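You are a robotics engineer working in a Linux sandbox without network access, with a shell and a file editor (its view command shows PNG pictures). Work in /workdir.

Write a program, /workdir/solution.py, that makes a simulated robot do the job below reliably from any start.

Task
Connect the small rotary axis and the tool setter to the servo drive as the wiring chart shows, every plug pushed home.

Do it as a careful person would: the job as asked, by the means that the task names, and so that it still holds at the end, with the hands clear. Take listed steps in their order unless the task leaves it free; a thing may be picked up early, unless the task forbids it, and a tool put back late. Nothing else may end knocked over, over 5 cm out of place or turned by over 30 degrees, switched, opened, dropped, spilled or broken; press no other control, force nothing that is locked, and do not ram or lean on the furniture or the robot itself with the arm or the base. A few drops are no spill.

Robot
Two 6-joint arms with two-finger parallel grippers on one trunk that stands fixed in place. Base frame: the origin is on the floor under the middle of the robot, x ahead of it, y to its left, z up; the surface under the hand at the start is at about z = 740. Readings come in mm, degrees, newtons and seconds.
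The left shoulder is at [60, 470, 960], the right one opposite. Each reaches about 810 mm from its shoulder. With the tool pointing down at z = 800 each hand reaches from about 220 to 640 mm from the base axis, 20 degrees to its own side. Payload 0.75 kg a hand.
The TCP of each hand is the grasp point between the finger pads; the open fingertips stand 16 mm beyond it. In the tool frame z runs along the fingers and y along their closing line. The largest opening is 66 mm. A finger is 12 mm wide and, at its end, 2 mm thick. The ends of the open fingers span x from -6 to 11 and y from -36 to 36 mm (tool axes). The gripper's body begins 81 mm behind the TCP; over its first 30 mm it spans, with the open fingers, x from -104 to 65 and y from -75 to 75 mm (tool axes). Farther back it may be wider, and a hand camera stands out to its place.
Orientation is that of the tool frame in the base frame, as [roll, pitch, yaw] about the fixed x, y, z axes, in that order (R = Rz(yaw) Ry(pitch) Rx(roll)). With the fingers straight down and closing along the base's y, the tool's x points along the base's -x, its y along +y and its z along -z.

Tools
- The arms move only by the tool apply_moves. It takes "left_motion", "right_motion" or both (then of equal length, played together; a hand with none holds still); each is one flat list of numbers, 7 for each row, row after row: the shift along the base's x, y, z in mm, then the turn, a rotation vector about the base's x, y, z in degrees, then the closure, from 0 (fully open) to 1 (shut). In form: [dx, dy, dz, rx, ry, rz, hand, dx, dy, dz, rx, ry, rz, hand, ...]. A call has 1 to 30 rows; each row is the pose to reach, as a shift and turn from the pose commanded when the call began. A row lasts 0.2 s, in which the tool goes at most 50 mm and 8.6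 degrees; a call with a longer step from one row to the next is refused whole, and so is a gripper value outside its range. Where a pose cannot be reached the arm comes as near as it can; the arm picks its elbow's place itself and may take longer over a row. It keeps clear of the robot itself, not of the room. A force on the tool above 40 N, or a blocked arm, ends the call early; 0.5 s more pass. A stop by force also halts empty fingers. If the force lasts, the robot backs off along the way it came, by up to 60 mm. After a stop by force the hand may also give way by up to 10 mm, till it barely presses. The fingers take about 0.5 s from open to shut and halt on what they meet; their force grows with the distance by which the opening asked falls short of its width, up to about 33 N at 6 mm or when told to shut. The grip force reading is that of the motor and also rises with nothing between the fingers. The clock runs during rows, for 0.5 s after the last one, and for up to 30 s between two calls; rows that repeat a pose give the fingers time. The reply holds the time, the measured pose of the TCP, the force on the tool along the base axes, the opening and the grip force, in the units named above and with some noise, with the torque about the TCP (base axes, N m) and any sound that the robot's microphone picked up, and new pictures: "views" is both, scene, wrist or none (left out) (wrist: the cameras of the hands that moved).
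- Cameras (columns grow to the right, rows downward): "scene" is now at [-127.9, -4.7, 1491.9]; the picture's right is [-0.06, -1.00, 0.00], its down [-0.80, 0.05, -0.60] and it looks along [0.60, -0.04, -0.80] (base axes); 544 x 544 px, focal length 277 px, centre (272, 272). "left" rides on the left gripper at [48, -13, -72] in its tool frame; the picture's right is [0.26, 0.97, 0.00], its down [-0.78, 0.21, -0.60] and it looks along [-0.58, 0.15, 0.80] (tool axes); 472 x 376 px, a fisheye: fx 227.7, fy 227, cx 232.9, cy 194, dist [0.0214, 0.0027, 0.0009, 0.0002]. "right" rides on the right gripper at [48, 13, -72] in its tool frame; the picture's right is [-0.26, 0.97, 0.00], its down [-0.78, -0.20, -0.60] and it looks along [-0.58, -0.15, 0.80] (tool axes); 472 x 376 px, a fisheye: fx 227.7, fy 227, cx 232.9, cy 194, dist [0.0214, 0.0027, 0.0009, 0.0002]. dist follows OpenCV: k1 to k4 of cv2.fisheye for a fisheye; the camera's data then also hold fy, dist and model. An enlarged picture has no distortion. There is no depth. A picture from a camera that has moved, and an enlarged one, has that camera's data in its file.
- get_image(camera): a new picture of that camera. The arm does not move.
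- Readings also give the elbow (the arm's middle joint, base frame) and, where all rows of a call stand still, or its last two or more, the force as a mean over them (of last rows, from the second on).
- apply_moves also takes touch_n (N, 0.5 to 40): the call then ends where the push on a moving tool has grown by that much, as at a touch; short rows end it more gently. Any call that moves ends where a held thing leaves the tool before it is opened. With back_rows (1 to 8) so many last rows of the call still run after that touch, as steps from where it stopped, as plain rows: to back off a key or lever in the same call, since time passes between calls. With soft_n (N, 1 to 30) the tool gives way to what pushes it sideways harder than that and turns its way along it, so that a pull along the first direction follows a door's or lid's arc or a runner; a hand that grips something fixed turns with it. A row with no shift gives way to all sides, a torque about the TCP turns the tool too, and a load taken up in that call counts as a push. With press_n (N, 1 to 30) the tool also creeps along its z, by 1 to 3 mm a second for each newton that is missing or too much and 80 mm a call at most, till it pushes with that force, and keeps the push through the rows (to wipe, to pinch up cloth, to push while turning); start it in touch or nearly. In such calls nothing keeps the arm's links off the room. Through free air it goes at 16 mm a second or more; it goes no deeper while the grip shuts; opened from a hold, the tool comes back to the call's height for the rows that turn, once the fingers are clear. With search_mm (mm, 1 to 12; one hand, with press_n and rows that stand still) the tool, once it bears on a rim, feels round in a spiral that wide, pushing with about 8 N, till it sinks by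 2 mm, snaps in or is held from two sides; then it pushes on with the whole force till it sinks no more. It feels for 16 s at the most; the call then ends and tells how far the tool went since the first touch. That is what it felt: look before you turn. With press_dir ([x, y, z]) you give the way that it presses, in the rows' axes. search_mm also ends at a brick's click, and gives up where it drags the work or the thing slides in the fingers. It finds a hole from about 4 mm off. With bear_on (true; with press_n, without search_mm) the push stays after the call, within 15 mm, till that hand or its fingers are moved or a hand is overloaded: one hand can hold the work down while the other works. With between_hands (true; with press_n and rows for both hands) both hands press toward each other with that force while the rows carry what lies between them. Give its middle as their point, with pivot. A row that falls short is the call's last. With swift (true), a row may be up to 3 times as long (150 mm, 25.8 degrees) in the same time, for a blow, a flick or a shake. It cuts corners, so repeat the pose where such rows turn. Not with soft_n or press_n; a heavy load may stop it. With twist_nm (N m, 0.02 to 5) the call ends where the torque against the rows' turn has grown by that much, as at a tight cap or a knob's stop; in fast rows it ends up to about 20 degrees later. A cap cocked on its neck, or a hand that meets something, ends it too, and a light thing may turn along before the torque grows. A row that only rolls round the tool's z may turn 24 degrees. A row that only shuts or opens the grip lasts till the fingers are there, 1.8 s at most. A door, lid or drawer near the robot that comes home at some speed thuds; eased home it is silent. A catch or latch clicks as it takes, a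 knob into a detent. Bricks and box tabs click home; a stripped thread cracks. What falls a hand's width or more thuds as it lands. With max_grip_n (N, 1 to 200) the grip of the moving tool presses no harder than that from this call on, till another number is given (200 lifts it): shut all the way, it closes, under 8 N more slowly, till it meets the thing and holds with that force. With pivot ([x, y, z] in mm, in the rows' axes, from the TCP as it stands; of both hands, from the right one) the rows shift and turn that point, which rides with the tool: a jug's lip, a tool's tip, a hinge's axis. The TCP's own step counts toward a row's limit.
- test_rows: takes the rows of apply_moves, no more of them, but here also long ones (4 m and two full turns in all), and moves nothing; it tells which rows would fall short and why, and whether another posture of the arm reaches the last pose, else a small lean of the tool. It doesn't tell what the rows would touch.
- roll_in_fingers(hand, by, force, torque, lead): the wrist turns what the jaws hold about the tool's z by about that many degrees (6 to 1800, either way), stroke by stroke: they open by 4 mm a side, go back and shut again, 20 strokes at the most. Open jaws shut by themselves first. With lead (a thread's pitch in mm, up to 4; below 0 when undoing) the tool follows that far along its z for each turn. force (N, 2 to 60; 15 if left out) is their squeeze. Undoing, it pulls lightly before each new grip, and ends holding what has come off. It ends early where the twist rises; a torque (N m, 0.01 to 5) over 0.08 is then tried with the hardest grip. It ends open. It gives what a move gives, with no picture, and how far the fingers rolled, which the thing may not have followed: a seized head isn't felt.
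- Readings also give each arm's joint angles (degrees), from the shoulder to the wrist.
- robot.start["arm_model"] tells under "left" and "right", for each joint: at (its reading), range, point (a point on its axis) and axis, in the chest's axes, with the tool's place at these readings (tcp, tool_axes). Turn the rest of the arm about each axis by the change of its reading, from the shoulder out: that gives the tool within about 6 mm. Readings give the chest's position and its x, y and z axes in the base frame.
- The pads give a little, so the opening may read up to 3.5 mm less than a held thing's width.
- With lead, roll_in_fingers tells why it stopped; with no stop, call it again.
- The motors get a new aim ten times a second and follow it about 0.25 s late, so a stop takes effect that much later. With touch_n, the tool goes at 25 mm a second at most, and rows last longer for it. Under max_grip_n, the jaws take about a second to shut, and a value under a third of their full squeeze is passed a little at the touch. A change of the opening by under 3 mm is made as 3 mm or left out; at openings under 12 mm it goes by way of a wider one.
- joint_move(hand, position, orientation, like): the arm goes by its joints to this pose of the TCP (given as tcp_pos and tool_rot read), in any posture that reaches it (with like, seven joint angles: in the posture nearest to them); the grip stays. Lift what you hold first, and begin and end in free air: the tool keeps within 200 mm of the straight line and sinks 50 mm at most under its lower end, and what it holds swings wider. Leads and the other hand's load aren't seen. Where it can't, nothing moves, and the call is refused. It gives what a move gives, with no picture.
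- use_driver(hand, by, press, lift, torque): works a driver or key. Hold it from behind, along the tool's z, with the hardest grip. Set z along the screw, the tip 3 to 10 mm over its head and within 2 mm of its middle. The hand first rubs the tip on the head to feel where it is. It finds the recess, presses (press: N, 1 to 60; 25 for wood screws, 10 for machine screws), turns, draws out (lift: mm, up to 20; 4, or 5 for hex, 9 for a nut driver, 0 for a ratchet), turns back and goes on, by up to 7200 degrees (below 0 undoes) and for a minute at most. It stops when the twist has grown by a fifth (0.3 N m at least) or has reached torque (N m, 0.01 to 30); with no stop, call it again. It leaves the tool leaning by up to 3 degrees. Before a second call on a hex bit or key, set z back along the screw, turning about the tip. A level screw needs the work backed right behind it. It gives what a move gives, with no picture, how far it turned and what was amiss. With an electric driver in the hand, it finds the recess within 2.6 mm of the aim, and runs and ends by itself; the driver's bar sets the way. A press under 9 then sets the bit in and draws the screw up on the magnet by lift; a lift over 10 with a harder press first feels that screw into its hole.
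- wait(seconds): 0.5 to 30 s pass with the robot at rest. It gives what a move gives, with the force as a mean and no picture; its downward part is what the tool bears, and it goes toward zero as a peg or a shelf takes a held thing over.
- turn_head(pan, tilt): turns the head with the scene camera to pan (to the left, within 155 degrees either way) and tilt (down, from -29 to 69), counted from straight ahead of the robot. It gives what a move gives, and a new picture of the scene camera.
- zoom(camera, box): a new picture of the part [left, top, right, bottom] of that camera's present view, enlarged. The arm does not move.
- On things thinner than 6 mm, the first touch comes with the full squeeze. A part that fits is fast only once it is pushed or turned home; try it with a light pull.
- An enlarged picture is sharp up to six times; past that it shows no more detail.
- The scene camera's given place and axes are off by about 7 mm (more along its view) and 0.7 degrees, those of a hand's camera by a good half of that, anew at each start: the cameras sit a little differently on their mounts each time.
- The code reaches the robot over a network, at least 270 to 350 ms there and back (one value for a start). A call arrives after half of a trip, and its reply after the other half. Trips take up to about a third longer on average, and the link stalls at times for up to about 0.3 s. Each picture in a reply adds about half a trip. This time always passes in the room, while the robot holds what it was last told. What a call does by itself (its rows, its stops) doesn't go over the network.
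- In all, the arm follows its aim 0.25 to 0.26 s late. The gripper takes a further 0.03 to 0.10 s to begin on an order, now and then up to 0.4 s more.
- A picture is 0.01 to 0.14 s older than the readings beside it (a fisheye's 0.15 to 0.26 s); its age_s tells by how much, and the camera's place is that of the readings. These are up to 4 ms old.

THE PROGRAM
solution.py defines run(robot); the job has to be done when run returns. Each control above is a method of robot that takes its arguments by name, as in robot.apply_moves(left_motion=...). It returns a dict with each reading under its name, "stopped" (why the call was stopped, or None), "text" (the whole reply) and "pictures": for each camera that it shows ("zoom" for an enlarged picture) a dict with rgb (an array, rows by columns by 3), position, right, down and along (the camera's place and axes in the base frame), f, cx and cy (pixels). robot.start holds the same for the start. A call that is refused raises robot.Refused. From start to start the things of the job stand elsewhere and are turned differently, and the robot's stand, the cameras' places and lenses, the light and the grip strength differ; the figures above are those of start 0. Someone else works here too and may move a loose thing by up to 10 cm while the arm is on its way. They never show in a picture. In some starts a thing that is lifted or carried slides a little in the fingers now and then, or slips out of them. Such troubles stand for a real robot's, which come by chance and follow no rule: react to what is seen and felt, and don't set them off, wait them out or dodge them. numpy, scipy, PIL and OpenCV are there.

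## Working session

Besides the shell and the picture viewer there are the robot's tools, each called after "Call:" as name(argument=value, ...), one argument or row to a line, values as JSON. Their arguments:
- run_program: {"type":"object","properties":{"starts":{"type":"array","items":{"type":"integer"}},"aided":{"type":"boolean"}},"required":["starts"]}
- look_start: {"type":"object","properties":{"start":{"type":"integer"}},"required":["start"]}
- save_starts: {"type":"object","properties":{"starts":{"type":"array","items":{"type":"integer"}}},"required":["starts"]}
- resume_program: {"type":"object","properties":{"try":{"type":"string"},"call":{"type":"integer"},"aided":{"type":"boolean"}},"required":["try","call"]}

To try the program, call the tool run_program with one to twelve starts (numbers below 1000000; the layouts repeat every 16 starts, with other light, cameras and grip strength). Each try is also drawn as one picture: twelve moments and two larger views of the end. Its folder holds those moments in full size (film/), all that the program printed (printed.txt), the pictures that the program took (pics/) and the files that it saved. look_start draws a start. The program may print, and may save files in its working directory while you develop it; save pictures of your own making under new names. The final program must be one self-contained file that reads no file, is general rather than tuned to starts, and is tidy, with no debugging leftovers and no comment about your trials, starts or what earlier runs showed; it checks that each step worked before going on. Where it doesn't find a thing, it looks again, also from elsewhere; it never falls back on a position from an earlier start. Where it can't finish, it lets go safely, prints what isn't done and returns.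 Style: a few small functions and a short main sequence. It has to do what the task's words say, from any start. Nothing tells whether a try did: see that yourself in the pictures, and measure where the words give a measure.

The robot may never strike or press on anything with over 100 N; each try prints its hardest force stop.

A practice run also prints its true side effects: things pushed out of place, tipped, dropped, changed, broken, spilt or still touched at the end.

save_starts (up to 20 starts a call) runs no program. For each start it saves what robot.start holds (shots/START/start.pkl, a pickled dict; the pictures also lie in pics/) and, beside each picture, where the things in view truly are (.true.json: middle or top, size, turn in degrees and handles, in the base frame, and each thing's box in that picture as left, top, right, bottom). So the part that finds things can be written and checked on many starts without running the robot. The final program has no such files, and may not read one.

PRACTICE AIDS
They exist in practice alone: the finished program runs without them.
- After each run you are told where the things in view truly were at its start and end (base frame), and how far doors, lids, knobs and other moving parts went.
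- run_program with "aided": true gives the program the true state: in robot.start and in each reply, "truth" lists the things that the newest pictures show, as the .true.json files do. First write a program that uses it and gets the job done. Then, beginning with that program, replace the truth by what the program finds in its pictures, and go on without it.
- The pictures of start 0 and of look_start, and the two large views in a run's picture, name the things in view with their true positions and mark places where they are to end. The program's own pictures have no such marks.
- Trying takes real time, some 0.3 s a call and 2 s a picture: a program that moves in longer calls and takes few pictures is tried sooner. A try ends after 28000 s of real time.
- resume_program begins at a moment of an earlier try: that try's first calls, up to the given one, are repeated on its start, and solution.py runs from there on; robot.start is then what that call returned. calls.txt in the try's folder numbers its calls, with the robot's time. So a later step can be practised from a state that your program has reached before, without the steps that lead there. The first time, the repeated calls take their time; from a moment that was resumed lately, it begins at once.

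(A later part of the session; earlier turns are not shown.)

```bash
cd /workdir; cat src/p2_fit.py src/p3_survey.py
```

```text
# ---------------------------------------------------------------- fitting plugs and socket rings to a picture

def sample(image, pixels):
    pixels = pixels.astype('f4')
    return cv2.remap(image, pixels[..., 0], pixels[..., 1], cv2.INTER_LINEAR, borderMode=cv2.BORDER_REPLICATE)


def smooth(view):
    return cv2.GaussianBlur(view.rgb.astype('f4'), (0, 0), 0.8)


def colour_mask(view, colour, on_mat=False):
    """Where a lead's colour shows. Against the green mat, the warm colours may be paler."""
    hue, saturation, value = cv2.split(cv2.cvtColor(smooth(view), cv2.COLOR_RGB2HSV))
    low, high, least = HUES[colour]
    least *= np.minimum(np.interp(value, (225, 252), (1, 0.5)), 0.72 if on_mat and high < 90 else 1)
    clipped = np.interp(value, (250, 254), (0, 1))
    in_hue = (hue > low + 8 * clipped * (colour == 'yellow')) & (hue < high + 12 * clipped)   # clipping turns orange toward yellow
    return (in_hue & (saturation > least) & (saturation * value > 14)).astype('u1')


def paint(image, pixels, value):
    cv2.fillConvexPoly(image, cv2.convexHull(np.round(pixels).astype('i4')), value)


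def arc(view, part, along, radius, start=0, end=350, count=36):
    """Points round the part's axis; the angle counts from the side that faces the camera."""
    facing = unit(across(view.position - part.point, part.axis))
    angles = np.radians(np.linspace(start, end, count))[:, None]
    return part.point + along * part.axis + radius * (np.cos(angles) * facing + np.sin(angles) * np.cross(part.axis, facing))


def tube(view, part, *ends):
    return np.vstack([arc(view, part, along, radius) for along, radius in ends])


def flank(view, part, rear, front, side, count):
    """One edge of the silhouette of a cone, whose ends are given as (along, radius)."""
    eye = view.position - part.point
    radius_at_eye = rear[1] + (front[1] - rear[1]) * (eye @ part.axis - rear[0]) / (front[0] - rear[0])
    angle = side * np.degrees(np.arccos(np.clip(radius_at_eye / length(across(eye, part.axis)), -1, 1)))
    return np.linspace(*(arc(view, part, *end, angle, angle, 1)[0] for end in (rear, front)), count)


def plug_outline(view, plug):
    curves = [arc(view, plug, 0, BODY_RADIUS, -65, 65, 30)]
    for side in (1, -1):
        curves += [curve[::-side] for curve in (
            flank(view, plug, (BODY_END + 1, BODY_RADIUS), (-1, BODY_RADIUS), side, 24),
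            flank(view, plug, (BOOT_END + 0.5, 3.4), (BOOT_END + 6, 4.1), side, 10),
            arc(view, plug, BODY_END, BODY_RADIUS, side * 115, side * 85, 10))]
    return curves


def plug_creases(view, plug):
    return [arc(view, plug, BODY_END, BODY_RADIUS, -60, 60, 24), arc(view, plug, BOOT_START, 6.35, -70, 70, 16),
            arc(view, plug, BOOT_END, 3.3, -80, 80, 12)]


def ring_outline(view, ring):
    return [arc(view, ring, 0, RING_RADIUS, 0, 355, 72), arc(view, ring, 0, HOLE_RADIUS, 350, 0)]


def plug_stencil(view, plug):
    """Where the lead's colour should (+) and should not (-) be, as convex patches painted in turn."""
    return [(tube(view, plug, (BOOT_END + 2, BODY_RADIUS + 3), (COLLAR_END, BODY_RADIUS + 3)), -0.8),
            (tube(view, plug, (BODY_END, BODY_RADIUS), (0, BODY_RADIUS)), 1),
            (tube(view, plug, (BOOT_START, 4.9), (BOOT_END, 3.3)), 2)]


def ring_stencil(view, ring):
    return [(arc(view, ring, 0, radius), value) for radius, value in ((RING_RADIUS + 3, -1), (RING_RADIUS, 1), (HOLE_RADIUS, -3))]


def match(view, mask, stencil, part, within):
    """The best score (1 at most) of the stencil, slid across the line of sight, and the part there."""
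    middle, scale = view.project(part.point), view.scale(part.point)
    half, reach = int(45 * 1.5), int(within * 1.5)
    template = np.zeros((2 * half + 1,) * 2, 'f4')
    for patch, value in stencil(view, part):
        paint(template, (view.project(patch) - middle) * 1.5 / scale + half, value)
    grid = np.mgrid[-half - reach:half + reach + 1, -half - reach:half + reach + 1].T * scale / 1.5 + middle
    scores = cv2.matchTemplate(sample(mask.astype('f4') * 2 - 1, grid), template, cv2.TM_CCORR) / abs(template).sum()
    _, score, _, (column, row) = cv2.minMaxLoc(scores)
    return score, Part(view.at_scale(grid[half + row, half + column], scale), part.axis)


def best_match(view, mask, stencil, parts, within):
    return max((match(view, mask, stencil, part, within) for part in parts), key=lambda found: found[0])


def nearer_and_farther(view, part, factors):
    return [Part(view.position + factor * (part.point - view.position), part.axis) for factor in factors]


def nudged(part, change):
    side = unit(np.cross(UP, part.axis))
    return Part(part.point + change[:3], unit(part.axis + np.radians(change[3:]) @ [side, np.cross(part.axis, side)]))


def nearest_edges(image, curve, reach, signed):
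    """For each pixel of a curve: the normal, the nearest strong edge along it, and that edge's weight."""
    tangents = unit(np.gradient(curve, axis=0))
    normals, steps = tangents[:, ::-1] * [1, -1], np.arange(-reach - 1, reach + 1.1, 0.5)
    lines = curve[:, None] + normals[:, None] * steps[:, None]
    profiles = np.mean([sample(image, lines + k * tangents[:, None]) for k in (-2, 0, 2)], axis=0)
    slopes, steps = profiles[:, :-2] - profiles[:, 2:], steps[1:-1]
    slopes = slopes if signed else abs(slopes)
    best = np.clip((slopes * np.exp(-0.5 * (steps / reach) ** 2)).argmax(1), 1, len(steps) - 2)
    before, peak, after = (slopes[np.arange(len(curve)), best + k] for k in (-1, 0, 1))
    offsets = steps[best] + 0.25 * np.clip((after - before) / np.maximum(2 * peak - before - after, 1e-6), -2, 2)
    inside = ((curve > 2) & (curve < len(image) - 3)).all(1)
    return normals, curve + normals * offsets[:, None], np.clip(peak / 3, 0, 1) * inside


def fit_edges(view, part, layers, reaches, hidden=None, prior=0.05):
    """Moves the part till its curves lie on the picture's edges; also gives the share of them that then do."""
    def curves(change):
        return [(view.project(curve), image, signed) for model, image, signed in layers for curve in model(view, nudged(part, change))]

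    def misses(change):
        return ((np.vstack([curve for curve, _, _ in curves(change)]) - edges) * normals).sum(1)

    change = np.zeros(5)
    for reach in reaches:
        found = [nearest_edges(image, curve, reach, signed) for curve, image, signed in curves(change)]
        normals, edges, weights = map(np.concatenate, zip(*found))
        if hidden is not None:
            weights = weights * (sample(hidden, edges[None])[0] == 0)
        change = least_squares(lambda c: np.append(weights * misses(c), prior * c), change, loss='cauchy', f_scale=reach / 4, max_nfev=8).x
    return nudged(part, change), np.mean((abs(misses(change)) < 0.7) & (weights > 0.5))


def fit_plug(view, colour, guess, within):
    """The plug near the guess in a close picture, or None."""
    guesses = nearer_and_farther(view, guess, (0.87, 0.94, 1, 1.07, 1.15))
    score, matched = best_match(view, colour_mask(view, colour), plug_stencil, guesses, within)
    tint = smooth(view) @ np.array(TINTS[colour], 'f4')
    floor = np.float32(np.percentile(tint, 25) - 10)   # keeps a lead of the opposite colour from giving edges
    layers = (plug_outline, np.maximum(tint, floor), True), (plug_creases, smooth(view).max(2), False)
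    best, found = 0.42, None
    for start, reaches, stiffness in ((matched, (8, 5), 1), (matched, (16, 10, 6, 4), 0.05), (guess, (6, 4), 1)):
        plug, _ = fit_edges(view, start, layers[:1], reaches, prior=np.array([0.05] * 4 + [stiffness]))
        plug, share = fit_edges(view, plug, layers, (4, 2, 2))
        near = (abs(plug.point - guess.point) < [1.4 * within, 1.4 * within, 8 + 0.4 * within]).all()
        propped = on_table(guess.point) and abs(plug.axis[2]) > 0.37
        if share > best and near and plug.axis @ guess.axis > 0.8 and not propped:
            best, found = share, plug
    plug, share = (found, best) if found else (plug, share); log('  fit_plug', f'#{view.number}', colour, plug.point, np.degrees(np.arctan2(plug.axis[1], plug.axis[0])), np.degrees(np.arcsin(plug.axis[2])), 'score', score, 'share', share, '' if found else 'NONE'); keep('plug', view, colour, guess, within, plug, share)  #DBG
    return found if score > 0.3 else None


def plug_cover(view, plug):
    cover = np.zeros(view.rgb.shape[:2], 'u1')
    paint(cover, view.project(tube(view, plug, (BODY_END, BODY_RADIUS + 0.7), (COLLAR_END, BODY_RADIUS + 0.7))), 1)
    paint(cover, view.project(tube(view, plug, (0, 5.2), (PIN_END, 5.2))), 1)
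    return cover


def covered(view, plug):
    """Whether another lead lies over the plug."""
    back = np.array([arc(view, plug, along, BODY_RADIUS, -60, 60) for along in np.arange(BODY_END + 1, 0)])
    hue, saturation, value = cv2.split(cv2.cvtColor(sample(smooth(view), view.project(back)), cv2.COLOR_RGB2HSV))
    return np.mean((abs(hue - np.median(hue)) > 20) & (saturation > 0.35) & (saturation * value > 25)) > 0.08


def fit_ring(view, guess, hidden, in_plane):
    """The ring of a socket in a close picture, or None. With in_plane it is sought only nearby, in the plane of the guess."""
    grey = smooth(view).min(2)
    guesses, within = ([guess], 5) if in_plane else (nearer_and_farther(view, guess, (0.85, 0.92, 1, 1.08, 1.17)), 22)
    score, ring = max((best_match(view, np.where(hidden, 0.5, grey > level), ring_stencil, guesses, within) for level in (45, 70, 105)),
                      key=lambda found: found[0])
    if in_plane:
        ring, = nearer_and_farther(view, ring, [(guess.point - view.position) @ guess.axis / ((ring.point - view.position) @ guess.axis)])
    prior = np.array([10, 0.05, 0.05, 10, 10]) if in_plane else 0.05
    ring, share = fit_edges(view, ring, [(ring_outline, grey, True)], (6, 3, 2, 2), hidden, prior)
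    log('  fit_ring', f'#{view.number}', ring.point, np.degrees(ring.axis[1:]), 'score', score, 'share', share); keep('ring', view, guess, within, ring, share)  #DBG
    return ring if share > (0.35 if in_plane else 0.55) and ring.axis @ guess.axis > np.cos(np.radians(10)) else None


def find_rings(view):
    """The middle (in pixels) and the scale of every bright ring that shows whole."""
    grey, rings = smooth(view).min(2), []
    for level in (50, 70, 100, 130):
        outlines, tree = cv2.findContours((grey > level).astype('u1'), cv2.RETR_CCOMP, cv2.CHAIN_APPROX_NONE)
        for hole, parent in zip(outlines, tree[0][:, 3] if outlines else []):
            if parent >= 0 and len(hole) > 11:
                middle, sizes, _ = cv2.fitEllipse(outlines[parent])
                area = np.pi / 4 * np.prod(sizes)
                if abs(cv2.contourArea(outlines[parent]) / area - 1) < 0.04 and 0.12 < cv2.contourArea(hole) / area < 0.35 \
                        and all(length(middle - other) > 5 for other, _ in rings):
                    rings.append((np.array(middle), max(sizes) / (2 * RING_RADIUS)))
    return rings


def find_fingertips(view, hand):
    """How far the hand's camera truly is from its given place (tool axes), from the corners of the open fingers."""
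    grey, pixels = smooth(view).max(2), np.indices(view.rgb.shape[:2]).T
    tips, corners = hand.position + [[8, side * hand.gap / 2, 16] for side in (-1, 1)] @ hand.axes.T, []
    for tip, side in zip(tips, (-1, 1)):
        near = length(pixels - view.project(tip)) < 18 * view.scale(tip)
        dark = near & (grey < np.percentile(grey[near], [3, 75]).mean())
        _, labels = cv2.connectedComponents(cv2.morphologyEx(dark.astype('u1'), cv2.MORPH_OPEN, np.ones((3, 3), 'u1')))
        finger = pixels[labels == np.bincount(labels[labels > 0], minlength=1).argmax()]
        outward = view.project(tip) - view.project(tip + hand.axes @ [-4, 2 * side, -3])
        corners.append(finger[(finger @ outward).argmax()])
    fit = least_squares(lambda shift: (view.project(tips - hand.axes @ shift) - corners).ravel(), np.zeros(3))
    log('  fingertips', hand.name, fit.x, abs(fit.fun).max()); keep('cal', view, hand.position, hand.axes, hand.gap, corners)  #DBG
    return fit.x if abs(fit.fun).max() < 6 and length(fit.x) < 25 else None


def distance_to_ring(view, plug):
    """How far ahead of a plug's body the ring lies that it stands in."""
    grey, hidden = smooth(view).min(2), plug_cover(view, plug)

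    def contrast(along):
        inner, outer = (view.project(arc(view, plug, along, RING_RADIUS + margin, count=72))[None] for margin in (-0.6, 0.6))
        return (np.clip(sample(grey, inner) - sample(grey, outer), -40, 40) * (sample(hidden, inner) == 0)).sum()
    return max(np.arange(8, PIN_END, 0.25), key=contrast)


# ---------------------------------------------------------------- sockets, chart and loose plugs

def rows_of_sockets(points):
    """Sorts points into rows with the sockets' spacing, from left to right."""
    points = [p for p in sorted(points, key=lambda p: -p[1]) if any(abs(length(p - q) - SOCKET_PITCH) < 5 for q in points)]
    breaks = [k for k in range(1, len(points)) if length(points[k] - points[k - 1]) > SOCKET_PITCH + 5]
    return np.split(np.array(points), breaks)


def find_panels(head):
    """The drive's four sockets and the axis's three, as the scene camera sees them."""
    points = []
    for y in (-300, -150, 0, 150, 300):
        view = head.look(np.array([510, y, SOCKET_Z]), 190)
        for pixel, scale in find_rings(view):
            point = view.at_height(pixel, SOCKET_Z)
            if abs(scale / view.scale(point) - 1) < 0.15 and all(length(point - other) > 10 for other in points):
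                points.append(point)
    rows = rows_of_sockets(points)
    if sorted(map(len, rows)) != [3, 4]:
        raise Setback('the sockets were not all found')
    return rows


def face_on(view, image, middle, right, up, width, height, scale):
    """What a flat patch round this point looks like from straight ahead, with so many pixels to the mm."""
    downs, rights = np.mgrid[-height / 2:height / 2:1 / scale, -width / 2:width / 2:1 / scale]
    return sample(image, view.project(middle + rights[..., None] * right - downs[..., None] * up))


def word_shape(patch, last_of_two=False):
    """Light lettering on a dark patch, cropped and scaled so that the dot product of two of them tells their likeness."""
    ink = patch > (np.percentile(patch, 20) + np.percentile(patch, 98)) / 2
    columns = np.flatnonzero(ink.any(0))
    if len(columns) < 5:
        raise Setback('a label was not legible')
    if last_of_two:
        columns = columns[np.diff(columns).argmax() + 1:]
    patch, ink = (image[:, columns[0]:columns[-1] + 1] for image in (patch, ink))
    lines = np.flatnonzero(ink.mean(1) >= min(0.1, ink.mean()))
    shape = cv2.resize(patch[lines[0]:lines[-1] + 1], (48, 12), interpolation=cv2.INTER_AREA).ravel()
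    return unit(shape - shape.mean())


def read_panel(view, row):
    """The sockets of one row as a hand's camera sees them, and the word printed above each."""
    grey = smooth(view).min(2)
    rings = [fit_edges(view, Part(view.at_scale(*ring), AHEAD), [(ring_outline, grey, True)], (4, 2, 2)) for ring in find_rings(view)]
    for points in rows_of_sockets([ring.point for ring, share in rings if share > 0.5]):
        if len(points) == len(row) and length(points.mean(0) - row.mean(0)) < 70:
            right = unit(points[-1] - points[0])
            up = unit(np.cross(right, np.median([ring.axis for ring, share in rings if share > 0.5], axis=0)))
            patches = [face_on(view, grey, point + 25.5 * up, right, up, 53, 19, 4) for point in points]
            PATCHES.extend(patches)  #DBG
            return points, [word_shape(patch) for patch in patches]
    raise Setback('a hand camera did not find its row of sockets')
PATCHES = []  #DBG


def read_chart(view, middle):
    """For each lead's colour, the last word of the label at either end of its line."""
    def flat(image):
        return face_on(view, image, middle, -LEFT, UP, 660, 300, 2)

    grey = flat(smooth(view).max(2))
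    paper = cv2.morphologyEx(grey, cv2.MORPH_CLOSE, np.ones((101, 101), 'u1'))
    labels = []
    for outline in cv2.findContours((grey < 0.5 * paper).astype('u1'), cv2.RETR_EXTERNAL, cv2.CHAIN_APPROX_NONE)[0]:
        centre, (width, height), angle = cv2.minAreaRect(outline)
        width, height, angle = (height, width, angle - 90) if angle > 45 else (width, height, angle)
        if 170 < width < 380 and 40 < height < 90 and cv2.contourArea(outline) > 0.85 * width * height:
            level = cv2.warpAffine(grey, cv2.getRotationMatrix2D(centre, angle, 1), grey.shape[::-1])
            patch = cv2.getRectSubPix(level, (int(width) - 16, int(height) - 14), centre)
            PATCHES.append(patch)  #DBG
            labels.append((*np.round(centre).astype(int), word_shape(patch, last_of_two=True)))
    labels.sort(key=lambda label: label[0])
    masks, chart = {colour: flat(colour_mask(view, colour)) for colour in TINTS}, {}
    columns = [sorted(column, key=lambda label: label[1]) for column in (labels[:4], labels[4:])]
    for (x0, y0, first), (x1, y1, second) in zip(*columns):
        line = np.s_[(y0 + y1) // 2 - 30:(y0 + y1) // 2 + 40, x0:x1]
        chart[max(TINTS, key=lambda colour: masks[colour][line].sum())] = first, second
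    if len(labels) != 8 or len(chart) != 4:
        raise Setback('the chart could not be read')
    return chart


def lead_for_each_socket(chart, socket_words):
    colours, chart_words = zip(*((colour, word) for colour, words in chart.items() for word in words))
    likeness = np.array(socket_words) @ np.array(chart_words).T
    sockets, words = linear_sum_assignment(likeness, maximize=True)
    log('likeness', likeness[sockets, words] * 100, np.sort(likeness, 1)[:, -2] * 100)  #DBG
    if likeness[sockets, words].min() < 0.4:
        raise Setback('the labels of the sockets were not found on the chart')
    return [colours[k] for k in words]


def calibrate_camera(hand):
    for tilt in (70, 80, 60):
        hand.go(hand.shoulder + [340, -120 * hand.side, 90], attitude(AHEAD, tilt))
        shift = find_fingertips(hand.look(WIDE), hand)
        if shift is not None:
            hand.camera_shift += shift
            return
    raise Setback(f'the {hand.name} camera did not find its fingertips')


def visit_panel(hand, row, aside):
    """Looks at a row of sockets from close by, sets the hand's offset by it and gives the sockets' words."""
    for height in (135, 90):
        hand.go(row.mean(0) + [-52, aside, height], attitude(AHEAD, 42))
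    view = hand.look(WIDEST)
    keep('panel', view, row)  #DBG
    hand.move(50 * UP)
    points, words = read_panel(view, row)
    hand.offset += row.mean(0) - points.mean(0)
    log('offset', hand.name, hand.offset, row)  #DBG
    return words


def survey(head, hands, aside):
    """The sockets from left to right, each with the hand that serves it and the colour that the chart gives it."""
    for hand in hands:
        hand.park()
    head.turn(aside / 4)
    rows = find_panels(head)
    chart_middle = np.vstack(rows).mean(0) + [200, 0, 130]
    chart, words = read_chart(head.look(chart_middle, 330), chart_middle), []
    for hand, row in zip(hands, rows):
        calibrate_camera(hand)
        words += visit_panel(hand, row, aside)
        hand.park()
    colours = iter(lead_for_each_socket(chart, words))
    return [Socket(point, unit(np.cross(row[0] - row[-1], UP)), hand, next(colours)) for hand, row in zip(hands, rows) for point in row]


def table_mask(view, colour, sockets):
    """Where the colour shows on the table before the devices, whose glossy fronts mirror it."""
    mask = colour_mask(view, colour, on_mat=True)
    points = view.at_height(np.argwhere(mask)[:, ::-1], TABLE_Z + 12)
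    low, high = sockets[-1].point[:2] - TABLE_MARGINS, sockets[0].point[:2] + [60, 330]
    mask[mask > 0] = (clearance(points, sockets) > 0) & ((low < points[:, :2]) & (points[:, :2] < high)).all(1)
    return mask


def trace_lead(views, colour, sockets):
    """The points of a 2 mm grid over the table that this lead covers."""
    points = [view.at_height(np.argwhere(table_mask(view, colour, sockets))[:, ::-1], TABLE_Z + CABLE_RADIUS) for view in views]
    points = np.unique(np.round(np.vstack(points) / 2), axis=0) * 2
    return points[clearance(points, sockets) > 0]


def cable_near(trace, guess, within):
    """The stretch of cable nearest to the guess, or None."""
    gaps = length(trace - guess.point)
    points = trace[length(trace - trace[gaps.argmin()]) < 12] if (gaps < within).any() else []
    if len(points) < 15:
        return None
    middle, axis = points.mean(0), np.linalg.eigh(np.cov(points.T))[1][:, -1]
    return Part(middle + (guess.point - middle) @ axis * axis, np.copysign(1, axis @ guess.axis) * axis)


def follow_cable(trace, plug):
    """Stretches of a plug's cable, one after the other; where it is hidden, it is taken to run straight on."""
    stretch = Part(plug.point + (BOOT_END + 7) * plug.axis, plug.axis)
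    for _ in range(18):
        guess = Part(stretch.point - 14 * stretch.axis, stretch.axis)
        seen = cable_near(trace, guess, 10)
        stretch = seen or guess
        if seen:
            yield seen


def lies_under(trace, other):
    """Whether another lead cuts this one's trace in pieces."""
    def grid(points):
        image = np.zeros((500, 1000), 'u1')
        image[tuple((points[:, :2] / 2 + [0, 500]).astype(int).T)] = 1
        return image

    own = grid(trace)
    bridges = cv2.dilate(grid(other), None) & cv2.dilate(own, None, iterations=4)
    alone, joined = (cv2.connectedComponents(image)[1][own > 0] for image in (own, own | bridges))
    large = np.bincount(alone)[alone] > 20
    return len(set(joined[large])) < len(set(alone[large]))


def thick_spots(view, mask):
    """Places on the table where the mask is about as thick as a plug."""
    thickness = cv2.distanceTransform(cv2.morphologyEx(mask, cv2.MORPH_CLOSE, np.ones((5, 5), 'u1')), cv2.DIST_L2, 5)
    for _ in range(20):
        _, radius, _, pixel = cv2.minMaxLoc(thickness)
        point = view.at_height(np.array(pixel), TABLE_Z + BODY_RADIUS)
        scale = abs(view.scale(point))
        cv2.circle(thickness, pixel, int(2 * radius + 8 * scale), 0, -1)
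        if 4 < radius / scale < 13:
            yield point


def find_plugs(view, colour, sockets, earlier):
    """What looks like a plug of this colour on the table, with cables across it or not. Where one lay earlier, less of it need show."""
    mask, grey = table_mask(view, colour, sockets), smooth(view).min(2)
    any_lead = np.max([colour_mask(view, other) for other in HUES], axis=0)
    mask |= any_lead & cv2.morphologyEx(mask, cv2.MORPH_CLOSE, cv2.getStructuringElement(cv2.MORPH_ELLIPSE, (19, 19)))
    places = [(point, np.arange(0, 360, 6), False) for point in thick_spots(view, mask)]
    places += [(middle_of(old.plug), yaw_of(old.plug.axis) + np.arange(-12, 13, 6), True) for old in earlier if old.colour == colour]
    for point, yaws, known in places:
        pixel = view.project(point)
        if 0 < 32 * view.scale(point) < min(*pixel, len(mask) - max(pixel)):
            guesses = [Part(point - BODY_END / 2 * level_axis(yaw), level_axis(yaw)) for yaw in yaws]
            score, plug = best_match(view, mask, plug_stencil, guesses, 8)
            collar = sample(grey, view.project(tube(view, plug, (4, 5), (8, 5)))[None])
            score += 0.1 if known else -0.25 * (np.percentile(collar, 80) < np.median(grey))
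            yield Loose(colour, Part(view.at_height(view.project(plug.point), point[2]), plug.axis), score)


def middle_of(plug):
    return plug.point + BODY_END / 2 * plug.axis


def read_table(views, sockets, earlier):
    """The best seen of the plugs that are missing, the points that each lead covers, and the loops of finished leads with a fixed end."""
    found = [loose for view in views for colour in HUES for loose in find_plugs(view, colour, sockets, earlier) if loose.score > 0.55]
    missing, plugs = [socket.colour for socket in sockets if not socket.filled], []
    for loose in sorted(found, key=lambda loose: -loose.score):
        gaps = [length(middle_of(loose.plug) - middle_of(other.plug)) - (28 if other.colour == loose.colour else 12) for other in plugs]
        if loose.colour in missing and min(gaps, default=1) > 0:
            missing.remove(loose.colour)
            plugs.append(loose)
            log('  loose', loose.colour, loose.plug.point, round(yaw_of(loose.plug.axis)), loose.score)  #DBG
    traces, colours = {colour: trace_lead(views, colour, sockets) for colour in HUES}, [socket.colour for socket in sockets]
    loops = [np.vstack([socket.point, traces[socket.colour][length(traces[socket.colour] - socket.point) < 190]])
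             for socket in sockets if socket.filled and colours.count(socket.colour) == 1]
    return Table(plugs, traces, [cv2.convexHull(loop[:, :2].astype('f4')) for loop in loops])


def look_over_sockets(views, sockets):
    """Notes which sockets have a plug of their colour standing in them, and doubts those whose plug stands out."""
    for socket in sockets:
        view = min(views, key=lambda view: length(view.project(socket.point) - len(view.rgb) / 2))
        score, plug = match(view, colour_mask(view, socket.colour), plug_stencil, socket.seat, 7)
        out = (socket.seat.point - view.at_height(view.project(plug.point), SOCKET_Z)) @ socket.axis
        socket.filled |= score > 0.6
        socket.home &= score > 0.6 and out < 3
        SCORES.append((score * 100, out * (score > 0.6)))  #DBG
    log('  sockets', *np.array(SCORES[-7:]).T)  #DBG
SCORES = []  #DBG
```

```bash
cd /workdir; cat src/p4_plan.py
```

```text
# ---------------------------------------------------------------- choosing grasps

@dataclass
class Grasp:
    hand: Hand
    along: float
    tilt: float
    roll: float
    radius: float = BODY_RADIUS   # of what it takes

    @property
    def opening(self):
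        return np.interp(self.radius, (CABLE_RADIUS, BODY_RADIUS), (20, 29))

    def pose(self, part):
        """Where the open hand takes the part; on the table the lower finger of a rolled hand stops it short."""
        axes, short = attitude(part.axis, self.tilt, self.roll), BODY_RADIUS - self.radius
        if on_table(part.point):
            short += (self.opening / 2 + 2) * np.tan(np.radians(abs(self.roll)))
        return part.point + self.along * part.axis - axes @ (PAD + [0, 0, short]), axes


def gripper_points(opening):
    """Points on the outside of the fingers, their rail and the two camera housings, in tool axes."""
    points = [(x, side * (opening / 2 + np.interp(z, (-30, 16), (21, 2))), z) for z in np.linspace(-55, 16, 9)
              for x in np.linspace(np.interp(z, (-55, 16), (-28, -2)), np.interp(z, (-55, 16), (28, 8)), 3) for side in (-1, 1)]
    points += product((-35, -10, 15), np.linspace(-75, 75, 11), (-72, -95))
    points += product((35, 50, 65), (-33, 0, 33), (-60, -95))
    points += product((-108, -60), (-21, 21), (-100, -140))
    return np.array(points)


def clearance(points, sockets, own=None):
    """How far points are from the row of devices and from the plugs that stand in them, but for that of one socket."""
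    last = sockets[-1]
    depth = (points - last.point) @ unit(np.cross(sockets[0].point - last.point, UP))
    distances = [-depth, points[..., 2] - BOX_TOP - np.clip(depth, 0, 30), last.point[1] - 45 - points[..., 1]]
    nearest = np.max(distances, axis=0)
    for socket in sockets:
        if socket.filled and socket is not own:
            along = np.clip((points - socket.point) @ socket.axis, -50, 0)
            nearest = np.minimum(nearest, length(points - socket.point - np.multiply.outer(along, socket.axis)) - BODY_RADIUS)
    return nearest


def arm_strain(hand, position, axes):
    """How near a pose takes the arm to the end of its reach, or the wrist to the end of its turn."""
    arm = position - hand.offset - WRIST_TO_TCP * axes[:, 2] - hand.shoulder
    forearm = arm / 2 - unit(across(UP, unit(arm))) * np.sqrt(max(ARM_LINK ** 2 - arm @ arm / 4, 0))
    bend = np.cross(forearm, axes[:, 2]) @ axes
    roughly = yaw_of(-axes[:, 0]) - yaw_of(arm)
    last_joint = roughly + (180 - np.degrees(np.arctan2(bend[0], bend[1])) - roughly) % 360 - 180
    return np.interp(length(arm), (500, 560, 580, 900), (0, 1, 5, 200)) + max(abs(last_joint) - 160, abs(yaw_of(-axes[:, 0])) - 145, 0)


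def strain(grasp, part, sockets, own=None):
    """How awkward a grasp is: for the arm, by lack of room for the gripper, and by being like one that failed."""
    hand, (position, axes), outline = grasp.hand, grasp.pose(part), gripper_points(grasp.opening)
    points = position + outline @ axes.T
    crowding = 1 + 0.08 * length(outline - PAD) - clearance(points, sockets, own)
    in_beam = ([BEAM_FRONT, BEAM_TOP] - (points - hand.offset)[:, ::2]).min(1)
    failures = sum(length(position - there) < 20 and abs(axes - turned).max() < 0.15 for there, turned in hand.failed)
    return arm_strain(hand, position, axes) + max(crowding.max(), in_beam.max(), 0) + 3 * failures


def clutter(grasp, part, colour, table):
    """How much of other leads lies where the fingers come down and shut."""
    offsets = np.vstack([table.traces[other] for other in HUES if other != colour]) - part.point - grasp.along * part.axis
    sideways = abs(offsets @ np.cross(UP, part.axis)) - grasp.opening / 2
    return min(0.4 * ((abs(offsets @ part.axis) < 7) & (sideways > -4) & (sideways < 2)).sum(), 6)


def fenced(point, table):
    """How far to the right a point must go to be out of a loop, or 0: a plug that is lifted from in there winds its cable round it."""
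    x, y, _ = point + 15 * LEFT
    return max((y - loop[..., 1].min() + 25 for loop in table.loops if cv2.pointPolygonTest(loop, (x, y), True) > 3), default=0)


def plan_insertion(socket, sockets, tilt):
    """The least strain, and the roll for it, of pushing a plug home that is held at this tilt."""
    return min((strain(Grasp(socket.hand, -9, tilt, roll), socket.seat, sockets, socket) + 0.045 * abs(roll), roll) for roll in range(-50, 51, 5))


def plan_grasp(loose, socket, sockets, table):
    """The cost of the cheapest grasp that serves both to pick the plug up and to push it home, and that grasp."""
    options = []
    for tilt in (TILT, 13, 19, 30):
        insertion, _ = plan_insertion(socket, sockets, tilt)
        for along, roll in product((-9, -13, -5), range(-18, 19, 6)):
            grasp = Grasp(socket.hand, along, tilt, roll)
            plainness = 0.08 * abs(roll) + 0.1 * abs(along + 9) + 0.04 * abs(tilt - TILT)
            options.append((strain(grasp, loose.plug, sockets) + clutter(grasp, loose.plug, loose.colour, table) + plainness + insertion / 3, grasp))
    cost, grasp = min(options, key=lambda option: option[0])
    return cost + 8 * bool(fenced(middle_of(loose.plug), table)), grasp


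def plan_pinch(loose, sockets, table, hands):
    """The cheapest grasp, by either hand, on the cable of a plug, and the stretch of cable that it takes.

    Fingers that are rolled far shut over a cable that lies flat; only just behind the plug does it stand off the table.
    """
    options, way = [], -50 * AHEAD - fenced(middle_of(loose.plug), table) * LEFT
    for stretch in follow_cable(table.traces[loose.colour], loose.plug):
        distance = length(stretch.point - loose.plug.point)
        remoteness, flatness = distance / 30 + fenced(stretch.point + 10 * LEFT, table), np.interp(distance, (48, 68), (0, 1))
        for hand, facing, tilt, roll in product(hands, (1, -1), (0, 15, 30), range(-30, 31, 6)):
            grasp, cable = Grasp(hand, 0, tilt, roll, CABLE_RADIUS), Part(stretch.point, facing * stretch.axis)
            cost = remoteness + 0.12 * abs(roll) + 0.6 * flatness * max(abs(roll) - 15, 0) + 0.02 * tilt
            cost += strain(grasp, cable, sockets) + strain(grasp, Part(cable.point + way, cable.axis), sockets) / 2
            options.append((cost + clutter(grasp, cable, loose.colour, table), grasp, cable))
    if not options:
        raise Setback(f'the {loose.colour} cable was not found')
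    log('  pinch cost', min(o[0] for o in options))  #DBG
    return min(options, key=lambda option: option[0])[1:]


def plan_tow(loose, hand, pinch, cable, sockets, table):
    """The shift and turn of the pinched cable that draw its plug to where this hand can easily take it."""
    plug, options = loose.plug, []
    inside, takes = fenced(middle_of(plug), table), [Grasp(hand, -9, *lean) for lean in ((TILT, 0), (13, -18), (13, 18))]
    fixed = np.vstack([sockets[0].point, *(table.traces[colour] for colour in {s.colour for s in sockets if s.filled} - {loose.colour})])
    for ahead, left, yaw in product(range(-150, 101, 25), range(-160, 161, 32), (0, -25, 25, -50, 50)):
        way, turn = np.array([ahead, left, 0]), turn_between(AHEAD, level_axis(yaw))
        place, goal = (Part(cable.point + way + turn @ (part.point - cable.point), turn @ part.axis) for part in (plug, cable))
        cost = abs(length(way) - 60) / 50 + abs(yaw) / 30 + max(way @ plug.axis + 20, 0) / 40 + strain(pinch, goal, sockets)
        cost += np.interp(sockets[0].point[0] - place.point[0], (0, 100, 210, 310), (15, 0, 0, 10))
        cost += sum(max(55 - length(middle_of(place) - middle_of(other.plug)), 0) / 8 for other in table.plugs if other is not loose)
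        cost += fenced(place.point, table) + bool(inside) * max(place.point[1] - plug.point[1] + inside, 0) / 3
        cost += min(0.1 * (cdist(fixed, np.linspace(cable.point, goal.point, 9)).min(1) < 20).sum(), 10)
        cost += min(strain(take, place, sockets) + 0.08 * abs(take.roll) for take in takes) + clutter(takes[0], place, loose.colour, table) / 4
        options.append((cost, way, yaw * UP))
    log('  tow cost', min(o[0] for o in options), 'inside', inside)  #DBG
    return min(options, key=lambda option: option[0])[1:]
```

```bash
cd /workdir; cat src/p5_act.py
```

```text
# ---------------------------------------------------------------- handling one plug

def see_plug(hand, colour, guess, within, box=CLOSE_UP):
    view = hand.look(box)
    plug = fit_plug(view, colour, guess, within)
    if plug is None:
        raise Setback(f'the {colour} plug is not where it was')
    return plug, view


def see_held_plug(hand, colour):
    """Checks that the last move went through, and looks how the plug now sits in the fingers."""
    if hand.gap < 3:
        raise Setback(f'the {colour} plug slipped out of the fingers')
    plug, view = see_plug(hand, colour, hand.absolute(hand.held), 10)
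    hand.held = hand.relative(plug)
    return plug, view


def travel(ways):
    """Carries held plugs: each hand goes its way, given as a shift and a turn."""
    link = next(iter(ways)).link
    link.move(ways, step=20)
    if link.reading['stopped'] or any(length(hand.force) > 20 for hand in ways):
        raise Setback('a plug was not carried freely: ' + (link.reading['stopped'] or 'its lead pulls'))


def reach_for(grasp, part):
    """Brings the open fingers over a part; the grasp counts as failed till something is gripped."""
    hand = grasp.hand
    hand.opening = grasp.opening
    position, axes = grasp.pose(part)
    hand.failed.append((position, axes))
    for way in ([-40, 0, 110], [-22, 0, 50]):
        hand.go(position + way, axes)
        if hand.link.reading['stopped'] or length(position + way - hand.position) > 50:
            raise Setback(f'the {hand.name} hand did not get there')


def descend(hand, position, axes):
    """Comes down between whatever lies beside the fingers; over the table, till they bear lightly on it."""
    down = unit(across(axes[:, 2], np.cross(UP, axes[:, 1]) / length(axes[:2, 1])))
    for height in (20, 12):
        hand.go(position - height * down, axes)
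        if hand.link.reading['stopped'] or length(hand.force) > 18:
            raise Setback(f'something is in the way of the {hand.name} hand')
    hand.go(position + 12 * on_table(position - 15 * UP) * down, axes, step=3, touch_n=12)


def shut(hand, least):
    """Shuts in two stages; on the table, a rolled hand sinks as its lower finger comes in."""
    sink = 12 * abs(hand.axes[2, 1]) * on_table(hand.position - 15 * UP)
    for opening in (hand.opening - 9, 0):
        hand.opening = opening
        hand.move(-sink * UP)
    if not least < hand.gap < 18:
        raise Setback(f'the {hand.name} hand did not get a grip')


def pick(grasp, socket, plug):
    """Steers the fingers round a socket's plug by the hand's camera and shuts them."""
    hand, colour = grasp.hand, socket.colour
    reach_for(grasp, plug)
    plug, _ = see_plug(hand, colour, plug, 35, WIDE)
    for slack in (1, 1, 1.3):
        position, axes = grasp.pose(plug)
        hand.go(position + [-12, 0, 30], axes)
        plug, _ = see_plug(hand, colour, plug, 10, WIDE)
        descend(hand, grasp.pose(plug)[0], axes)
        plug, _ = see_plug(hand, colour, plug, 10)
        miss = (grasp.pose(plug)[0] - hand.position) @ hand.axes
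        log('  miss', miss)  #DBG
        if (abs(miss + [0, 0, 2]) < np.array([4, 5, 5.5]) * slack).all():
            break
        hand.move([-10, 0, 75])
    else:
        raise Setback(f'the fingers did not get round the {colour} plug')
    point, axis = hand.relative(plug)
    hand.held = Part(point * [1, 0, 1], axis)
    shut(hand, 10)
    plug, view = see_held_plug(hand, colour)
    log('  gripped', hand.held.point + (PAD - hand.held.point) @ hand.held.axis * hand.held.axis, hand.held.axis * 100, hand.gap)  #DBG
    socket.buried = covered(view, plug)
    if socket.buried:
        raise Setback(f'another lead lies over the {colour} plug')
    hand.failed.pop()


def let_go(hand, way):
    hand.held = None
    hand.open_to(29)
    hand.move(way)


def see_cable(hand, colour, guess, within, sockets):
    view = hand.look(WIDE)
    cable = cable_near(trace_lead([view], colour, sockets), guess, within)
    log('  cable', f'#{view.number}', *((cable.point, yaw_of(cable.axis)) if cable else ())); keep('cable', view, cable or guess)  #DBG
    if cable is None or cable.axis @ guess.axis < 0.8:
        raise Setback(f'the {colour} cable is not where it was')
    return cable


def tow(loose, taker, sockets, table, hands):
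    """Pinches a plug's cable and draws the plug along the table to where a hand can take it better."""
    grasp, cable = plan_pinch(loose, sockets, table, hands)
    hand, (way, turn) = grasp.hand, plan_tow(loose, taker, grasp, cable, sockets, table)
    log('TOW', loose.colour, loose.plug.point, hand.name, 'at', cable.point, yaw_of(cable.axis), 'tilt', grasp.tilt, 'roll', grasp.roll, 'by', way, turn[2])  #DBG
    reach_for(grasp, cable)
    cable = see_cable(hand, loose.colour, cable, 30, sockets)
    position, axes = grasp.pose(cable)
    hand.go(position + [-12, 0, 30], axes)
    descend(hand, grasp.pose(see_cable(hand, loose.colour, cable, 12, sockets))[0], axes)
    shut(hand, 0.7)
    hand.move(way * [0.15, 0, 0] + 35 * UP, step=10)
    if hand.gap < 0.7:
        raise Setback(f'the {loose.colour} cable slipped out of the fingers')
    hand.failed.pop()
    hand.move(way * [0.15, 0.8, 0], step=5, touch_n=16)
    hand.move(way * [0.7, 0.2, 0], turn, step=5, touch_n=16)
    hand.move(-40 * UP, step=5, touch_n=12)
    let_go(hand, 100 * UP)


def aim(socket, sockets):
    """Checks how the plug sits in the fingers, and gives the hand's pose for it just before its socket."""
    hand = socket.hand
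    see_held_plug(hand, socket.colour)
    tilt, along = np.degrees(np.arcsin(hand.held.axis[2])), (PAD - hand.held.point) @ hand.held.axis
    if not (8 < tilt < 42 and -20 < along < 1 and (hand.held.point + along * hand.held.axis)[2] < 16):
        raise Setback(f'the {socket.colour} plug has moved too far in the fingers')
    axes = attitude(socket.axis, tilt, plan_insertion(socket, sockets, tilt)[1])
    log('  held', along, tilt, 'depth', (hand.held.point + along * hand.held.axis)[2], 'roll', plan_insertion(socket, sockets, tilt)[1], 'gap', hand.gap, hand.read('gripper_force'))  #DBG
    return socket.point - PIN_END * socket.axis - axes @ hand.held.point, axes


def lift_lead(lead, sockets):
    """Brings the ends of a lead before their sockets together, so that none swings free; the second one waits aside."""
    rises = {socket.hand: np.interp(socket.point[0] - socket.hand.position[0], (60, 160), (-35, 10)) * AHEAD + 95 * UP for socket in lead}
    travel({hand: (rise, np.zeros(3)) for hand, rise in rises.items()})
    ways = {}
    for socket, aside in zip(lead, (0, 290)):
        position, axes = aim(socket, sockets)
        position += (lead[0].point - socket.point) * LEFT + [-95, aside, 40]
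        ways[socket.hand] = socket.hand.way_to(position, axes)
    travel(ways)


def approach(socket, sockets):
    """Brings the held plug before its socket from above and behind, over the plugs that are in already."""
    position, axes = aim(socket, sockets)
    for distance, height in ((80, 40), (62, 14), (48, 3)):
        travel({socket.hand: socket.hand.way_to(position - distance * socket.axis + height * UP, axes)})


def line_up(socket):
    """Steers the pin to just before the hole, always moving forward so that the joints' play stays taken up. Gives the ring."""
    hand, ring, known = socket.hand, Part(socket.point, socket.axis), False
    for distance in (37, 28, 20, 12, 5):
        plug, view = see_held_plug(hand, socket.colour)
        seen = fit_ring(view, ring, plug_cover(view, plug), known and distance < 20)
        ring, known = seen or ring, known or seen is not None
        if not known and distance < 20:
            raise Setback(f'the socket for the {socket.colour} plug was not seen')
        upright = turn_between(ring.axis, socket.axis)   # the wrist is not quite turned as it reads
        turn = turn_between(plug.axis, ring.axis) if distance > 10 else np.eye(3)
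        tip = hand.position + turn @ (plug.point + PIN_END * plug.axis - hand.position)
        log('  tip-ring', upright @ (plug.point + PIN_END * plug.axis - ring.point), 'angle', np.degrees(upright @ plug.axis - socket.axis)[1:])  #DBG
        goal = hand.position + upright @ (ring.point - tip) - distance * socket.axis
        hand.move(goal - hand.position, turn_vector(turn), step=5)
    log('  final miss', goal - hand.position)  #DBG
    return ring if length(across(goal - hand.position, socket.axis)) < 3 else None


def push_home(socket, ring):
    """Feels the pin into the hole, then pushes harder, keeping the plug straight by the camera, till it clicks or stands firm deep in."""
    hand, firm = socket.hand, 0
    hand.link.clicked = False
    first, most = hand.position, 0  #DBG
    hand.move((0, 0, 0), press_n=10, press_dir=socket.axis.tolist(), search_mm=4)
    for step in range(26):
        plug, view = see_held_plug(hand, socket.colour)
        pin, lever = plug.point + PIN_END * plug.axis - ring.point, PIN_END - (PAD - hand.held.point) @ hand.held.axis
        push = -hand.force @ socket.axis
        firm += push > 22 and distance_to_ring(view, plug) < SEATED + 0.6
        log('  push', step, distance_to_ring(view, plug), 'pin', pin, 'e', across(lever * plug.axis, ring.axis)[1:], 'lever', lever); most = max(most, -hand.force[0])  #DBG
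        if hand.link.clicked or firm > 3 or length(across(pin, ring.axis)) > 6 or lever < PIN_END - 1:
            break
        hand.move(hand.lead_for(np.clip(27 - push, -2, 2.5) * socket.axis) + 0.8 * across(lever * plug.axis, ring.axis))
    log('PUSH', socket.colour, hand.name, 'clicked', hand.link.clicked, 'steps', step, 'travel', (hand.position - first) @ socket.axis, 'most', most, 'pin', pin, 'lever', lever)  #DBG
    hand.relax()
    return hand.link.clicked or firm > 3


def back_off(socket):
    """Draws the held plug straight out, harder if it does not come, and then up and away."""
    hand, start = socket.hand, socket.hand.position
    hand.move(-25 * socket.axis, step=10)
    if (start - hand.position) @ socket.axis < 8:
        hand.move(hand.lead_for(-10 * socket.axis), step=5)
    hand.move(-50 * socket.axis + 50 * UP, step=10)


def plug_in(socket, sockets):
    """Puts the held plug home and lets go of it."""
    hand = socket.hand
    for _ in range(3):
        approach(socket, sockets)
        ring = line_up(socket)
        if ring and push_home(socket, ring):
            socket.filled = True
            let_go(hand, -55 * hand.axes[:, 2] + 10 * UP)
            return inspect(socket)
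        back_off(socket)
    raise Setback(f'the {socket.colour} plug did not go home')


def inspect(socket):
    """Looks from where the hand is whether the socket holds its plug, and whether that is home. Gives the plug."""
    view = socket.hand.look(WIDE)
    plug = fit_plug(view, socket.colour, socket.seat, 20)
    socket.filled = plug is not None
    socket.home = socket.filled and distance_to_ring(view, plug) < SEATED + 2.5
    log('INSPECT', socket.colour, socket.hand.name, socket.home, plug and distance_to_ring(view, plug))  #DBG
    return plug


def check_socket(socket, sockets):
    """Has a close look at a socket in doubt; a plug that stands in it but is not home is drawn out and put in anew."""
    hand, grasp = socket.hand, Grasp(socket.hand, -9, TILT, plan_insertion(socket, sockets, TILT)[1])
    log('CHECK', socket.colour, hand.name)  #DBG
    position, axes = grasp.pose(socket.seat)
    hand.opening = 40
    for height in (45, 10):
        hand.go(position - 50 * axes[:, 2] + height * UP, axes)
    plug = inspect(socket)
    if socket.filled and not socket.home:
        socket.tries += 1
        pick(grasp, socket, plug)
        socket.filled = False
        back_off(socket)
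        plug_in(socket, sockets)
    hand.park()


# ---------------------------------------------------------------- the job

def look_round(head, hands, sockets):
    """With the hands out of the way, notes which sockets are filled and gives pictures of the table."""
    for hand in hands:
        hand.park()
    middle = np.mean([socket.point for socket in sockets], axis=0)
    views = [head.look(np.array([middle[0] - 140, middle[1] + y, TABLE_Z]), 220) for y in (-240, 30, 300)]
    for view in views: keep('table', view)  #DBG
    look_over_sockets(views, sockets)
    return views


def look_with_hands(hands):
    """Pictures of the table from above, for a plug that the scene camera does not show well."""
    views = []
    for hand in hands:
        for y in (400, 230, 60):
            hand.go(np.array([330, hand.side * y, TABLE_Z + 190]), attitude(AHEAD, -10))
            views.append(hand.look(WIDE))
            keep('table', views[-1])  #DBG
        hand.park()
    return views


def ends_of(lead, table):
    """The loose plugs of a lead, from right to left like its sockets."""
    return sorted((loose for loose in table.plugs if loose.colour == lead[0].colour), key=lambda loose: loose.plug.point[1])


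def well_seen(lead, table):
    return sum(loose.score > 0.7 for loose in ends_of(lead, table)) == len(lead)


def hidden_end(lead, sockets, table):
    """Where a plug must lie that does not show: beyond the stretch of its cable that is farthest from the lead's other end."""
    colour, trace = lead[0].colour, table.traces[lead[0].colour]
    known = [loose.plug for loose in ends_of(lead, table)] + [socket for socket in sockets if socket.colour == colour and socket.filled]
    for tip in sorted(trace, key=lambda point: -length(point - (known + lead)[0].point)):
        stretch = cable_near(trace, Part(tip, tip - trace[length(trace - tip) < 25].mean(0)), 3)
        if stretch:
            return Loose(colour, Part(stretch.point - BOOT_END * stretch.axis, stretch.axis), 0)
    raise Setback(f'the {colour} lead was not found')


def hindrance(lead, sockets, table):
    """How much the lead, once it is in, would lie over the other loose plugs and narrow the room at the other sockets."""
    right, left = lead[0].point, lead[-1].point
    points = [loose.plug.point for loose in table.plugs if loose.colour != lead[0].colour]
    covering = sum(max(1 - (right[0] - x) / 250, 0) * max(1 - max(right[1] - y, y - left[1], 0) / 80, 0) for x, y, _ in points)
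    after = [replace(socket, filled=True) if socket in lead else socket for socket in sockets]
    narrowing = [plan_insertion(socket, after, TILT)[0] - plan_insertion(socket, sockets, TILT)[0] for socket in after if not socket.filled]
    return covering + sum(narrowing)


def next_lead(sockets, table):
    """Of the leads whose ends are found: one with a single loose end, else one that is fenced in, else one on top that hinders least."""
    def rank(lead):
        ends, own = ends_of(lead, table), table.traces[lead[0].colour]
        others = [table.traces[other[0].colour] for other in leads if other is not lead]
        free = not any(fenced(middle_of(loose.plug), table) for loose in ends)
        under = sum(lies_under(own, other) > lies_under(other, own) for other in others)
        return len(ends) < len(lead), len(lead), free, under, hindrance(lead, sockets, table)

    leads = open_leads(sockets)
    log('  rank', *[f'{lead[0].colour} {np.array(rank(lead))}' for lead in leads])  #DBG
    return min(leads, key=rank)


def in_the_way(lead, sockets, table):
    """The loose plugs of other leads, each with its socket, that would lie right under the plugs of this one."""
    pairs = [pair for other in open_leads(sockets) if other != lead for pair in zip(other, ends_of(other, table))]
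    return [(socket, loose) for socket, loose in pairs
            if socket.tries < 2 and min(length(middle_of(loose.plug) - own.seat.point) for own in lead) < 100]


def work_on(lead, sockets, table, hands):
    """Draws a plug that is out of sight, in the way or awkward to take to a better place, or else plugs the lead in."""
    ends = ends_of(lead, table)
    if len(ends) < len(lead):
        loose = hidden_end(lead, sockets, table)
        log('  hidden end')  #DBG
        return tow(loose, min(lead, key=lambda socket: length(socket.point - loose.plug.point)).hand, sockets, table, hands)
    for socket, loose in in_the_way(lead, sockets, table) if len(lead) > 1 else []:
        socket.tries += 1
        log('  in the way')  #DBG
        return tow(loose, socket.hand, sockets, table, hands)
    plans = [plan_grasp(loose, socket, sockets, table) for socket, loose in zip(lead, ends)]
    log('  cost', [round(float(cost), 1) for cost, _ in plans])  #DBG
    for socket, loose, (cost, grasp) in zip(lead, ends, plans):
        if socket.buried or cost > 3.5 + socket.tries:
            socket.buried = False
            return tow(loose, socket.hand, sockets, table, hands)
    for socket, loose, (_, grasp) in zip(lead, ends, plans):
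        log('PLUG', loose.colour, loose.plug.point, grasp.hand.name, 'along', grasp.along, 'tilt', grasp.tilt, 'roll', grasp.roll)  #DBG
        pick(grasp, socket, loose.plug)
    lift_lead(lead, sockets)
    for socket in lead:
        plug_in(socket, sockets)
        socket.hand.park()


def open_leads(sockets):
    """The empty sockets that are still worth a try, lead by lead, each from right to left."""
    leads = [[socket for socket in sockets[::-1] if socket.colour == colour and not socket.filled] for colour in HUES]
    return [lead for lead in leads if lead and max(socket.tries for socket in lead) < MOST_TRIES]


def in_doubt(sockets):
    return [socket for socket in sockets if socket.filled and not socket.home and socket.tries < MOST_TRIES]


def take_step(head, hands, sockets):
    """Settles the sockets in doubt and works on one lead. Tells whether there was anything left to do."""
    views = look_round(head, hands, sockets)
    for socket in in_doubt(sockets):
        check_socket(socket, sockets)
    if not open_leads(sockets):
        return bool(in_doubt(sockets))
    table = read_table(views, sockets, head.plugs)
    lead = next_lead(sockets, table)
    for socket in lead:
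        socket.tries += 1
    if not well_seen(lead, table):
        table = table._replace(plugs=read_table(views + look_with_hands(hands), sockets, head.plugs).plugs)
    head.plugs = [loose for loose in table.plugs if loose.score > 0.7]
    work_on(lead, sockets, table, hands)
    return True


def free_hand(hand, sockets):
    """After a setback: lays down what the hand still holds, well before the sockets, and lifts it clear."""
    ahead = sockets[0].axis
    if hand.held and hand.gap > 3 and not on_table(hand.position):
        hand.move(-max(130 - (sockets[0].point - hand.position) @ ahead, 0) * ahead, step=10)
        plug = hand.absolute(hand.held)
        axes = turn_between(plug.axis, unit(across(plug.axis, UP))) @ hand.axes
        position = np.append(plug.point[:2], TABLE_Z + BODY_RADIUS) - axes @ hand.held.point
        hand.go(position + 42 * UP, axes, step=20)
        with suppress(Setback):
            descend(hand, position, axes)
    if hand.held or hand.position[2] < BOX_TOP + 30:
        let_go(hand, 100 * UP - 20 * ahead)


def find_sockets(head, hands):
    for aside in (0, 8, -25, 25):
        try:
            return survey(head, hands, aside)
        except Setback as setback:
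            print(setback)
            log('SETBACK', setback)  #DBG
    return []


def run(robot):
    link = Link(robot)
    head, hands = Head(link), [Hand(link, 'left'), Hand(link, 'right')]
    sockets = find_sockets(head, hands)
    for _ in range(MOST_STEPS if sockets else 0):
        try:
            if not take_step(head, hands, sockets):
                break
        except (Setback, robot.Refused) as setback:
            print(setback)
            log('SETBACK', setback)  #DBG
            for hand in hands:
                free_hand(hand, sockets)
    for hand in hands:
        hand.park()
    left_over = [f'socket {k} from the left ({socket.colour})' for k, socket in enumerate(sockets, 1) if not socket.home]
    print('Not done: ' + (', '.join(left_over) or 'nothing is plugged in') if left_over or not sockets else 'All seven plugs are home.')
_run = run  #DBG
def run(robot):  #DBG
    try: _run(robot)  #DBG
    except Exception: log('CRASH', traceback.format_exc()); print(traceback.format_exc())  #DBG
    finally: open('log.txt', 'w').write('\n'.join(LOG) + '\n'); pickle.dump(KEPT, open('out.pkl', 'wb'))  #DBG
```

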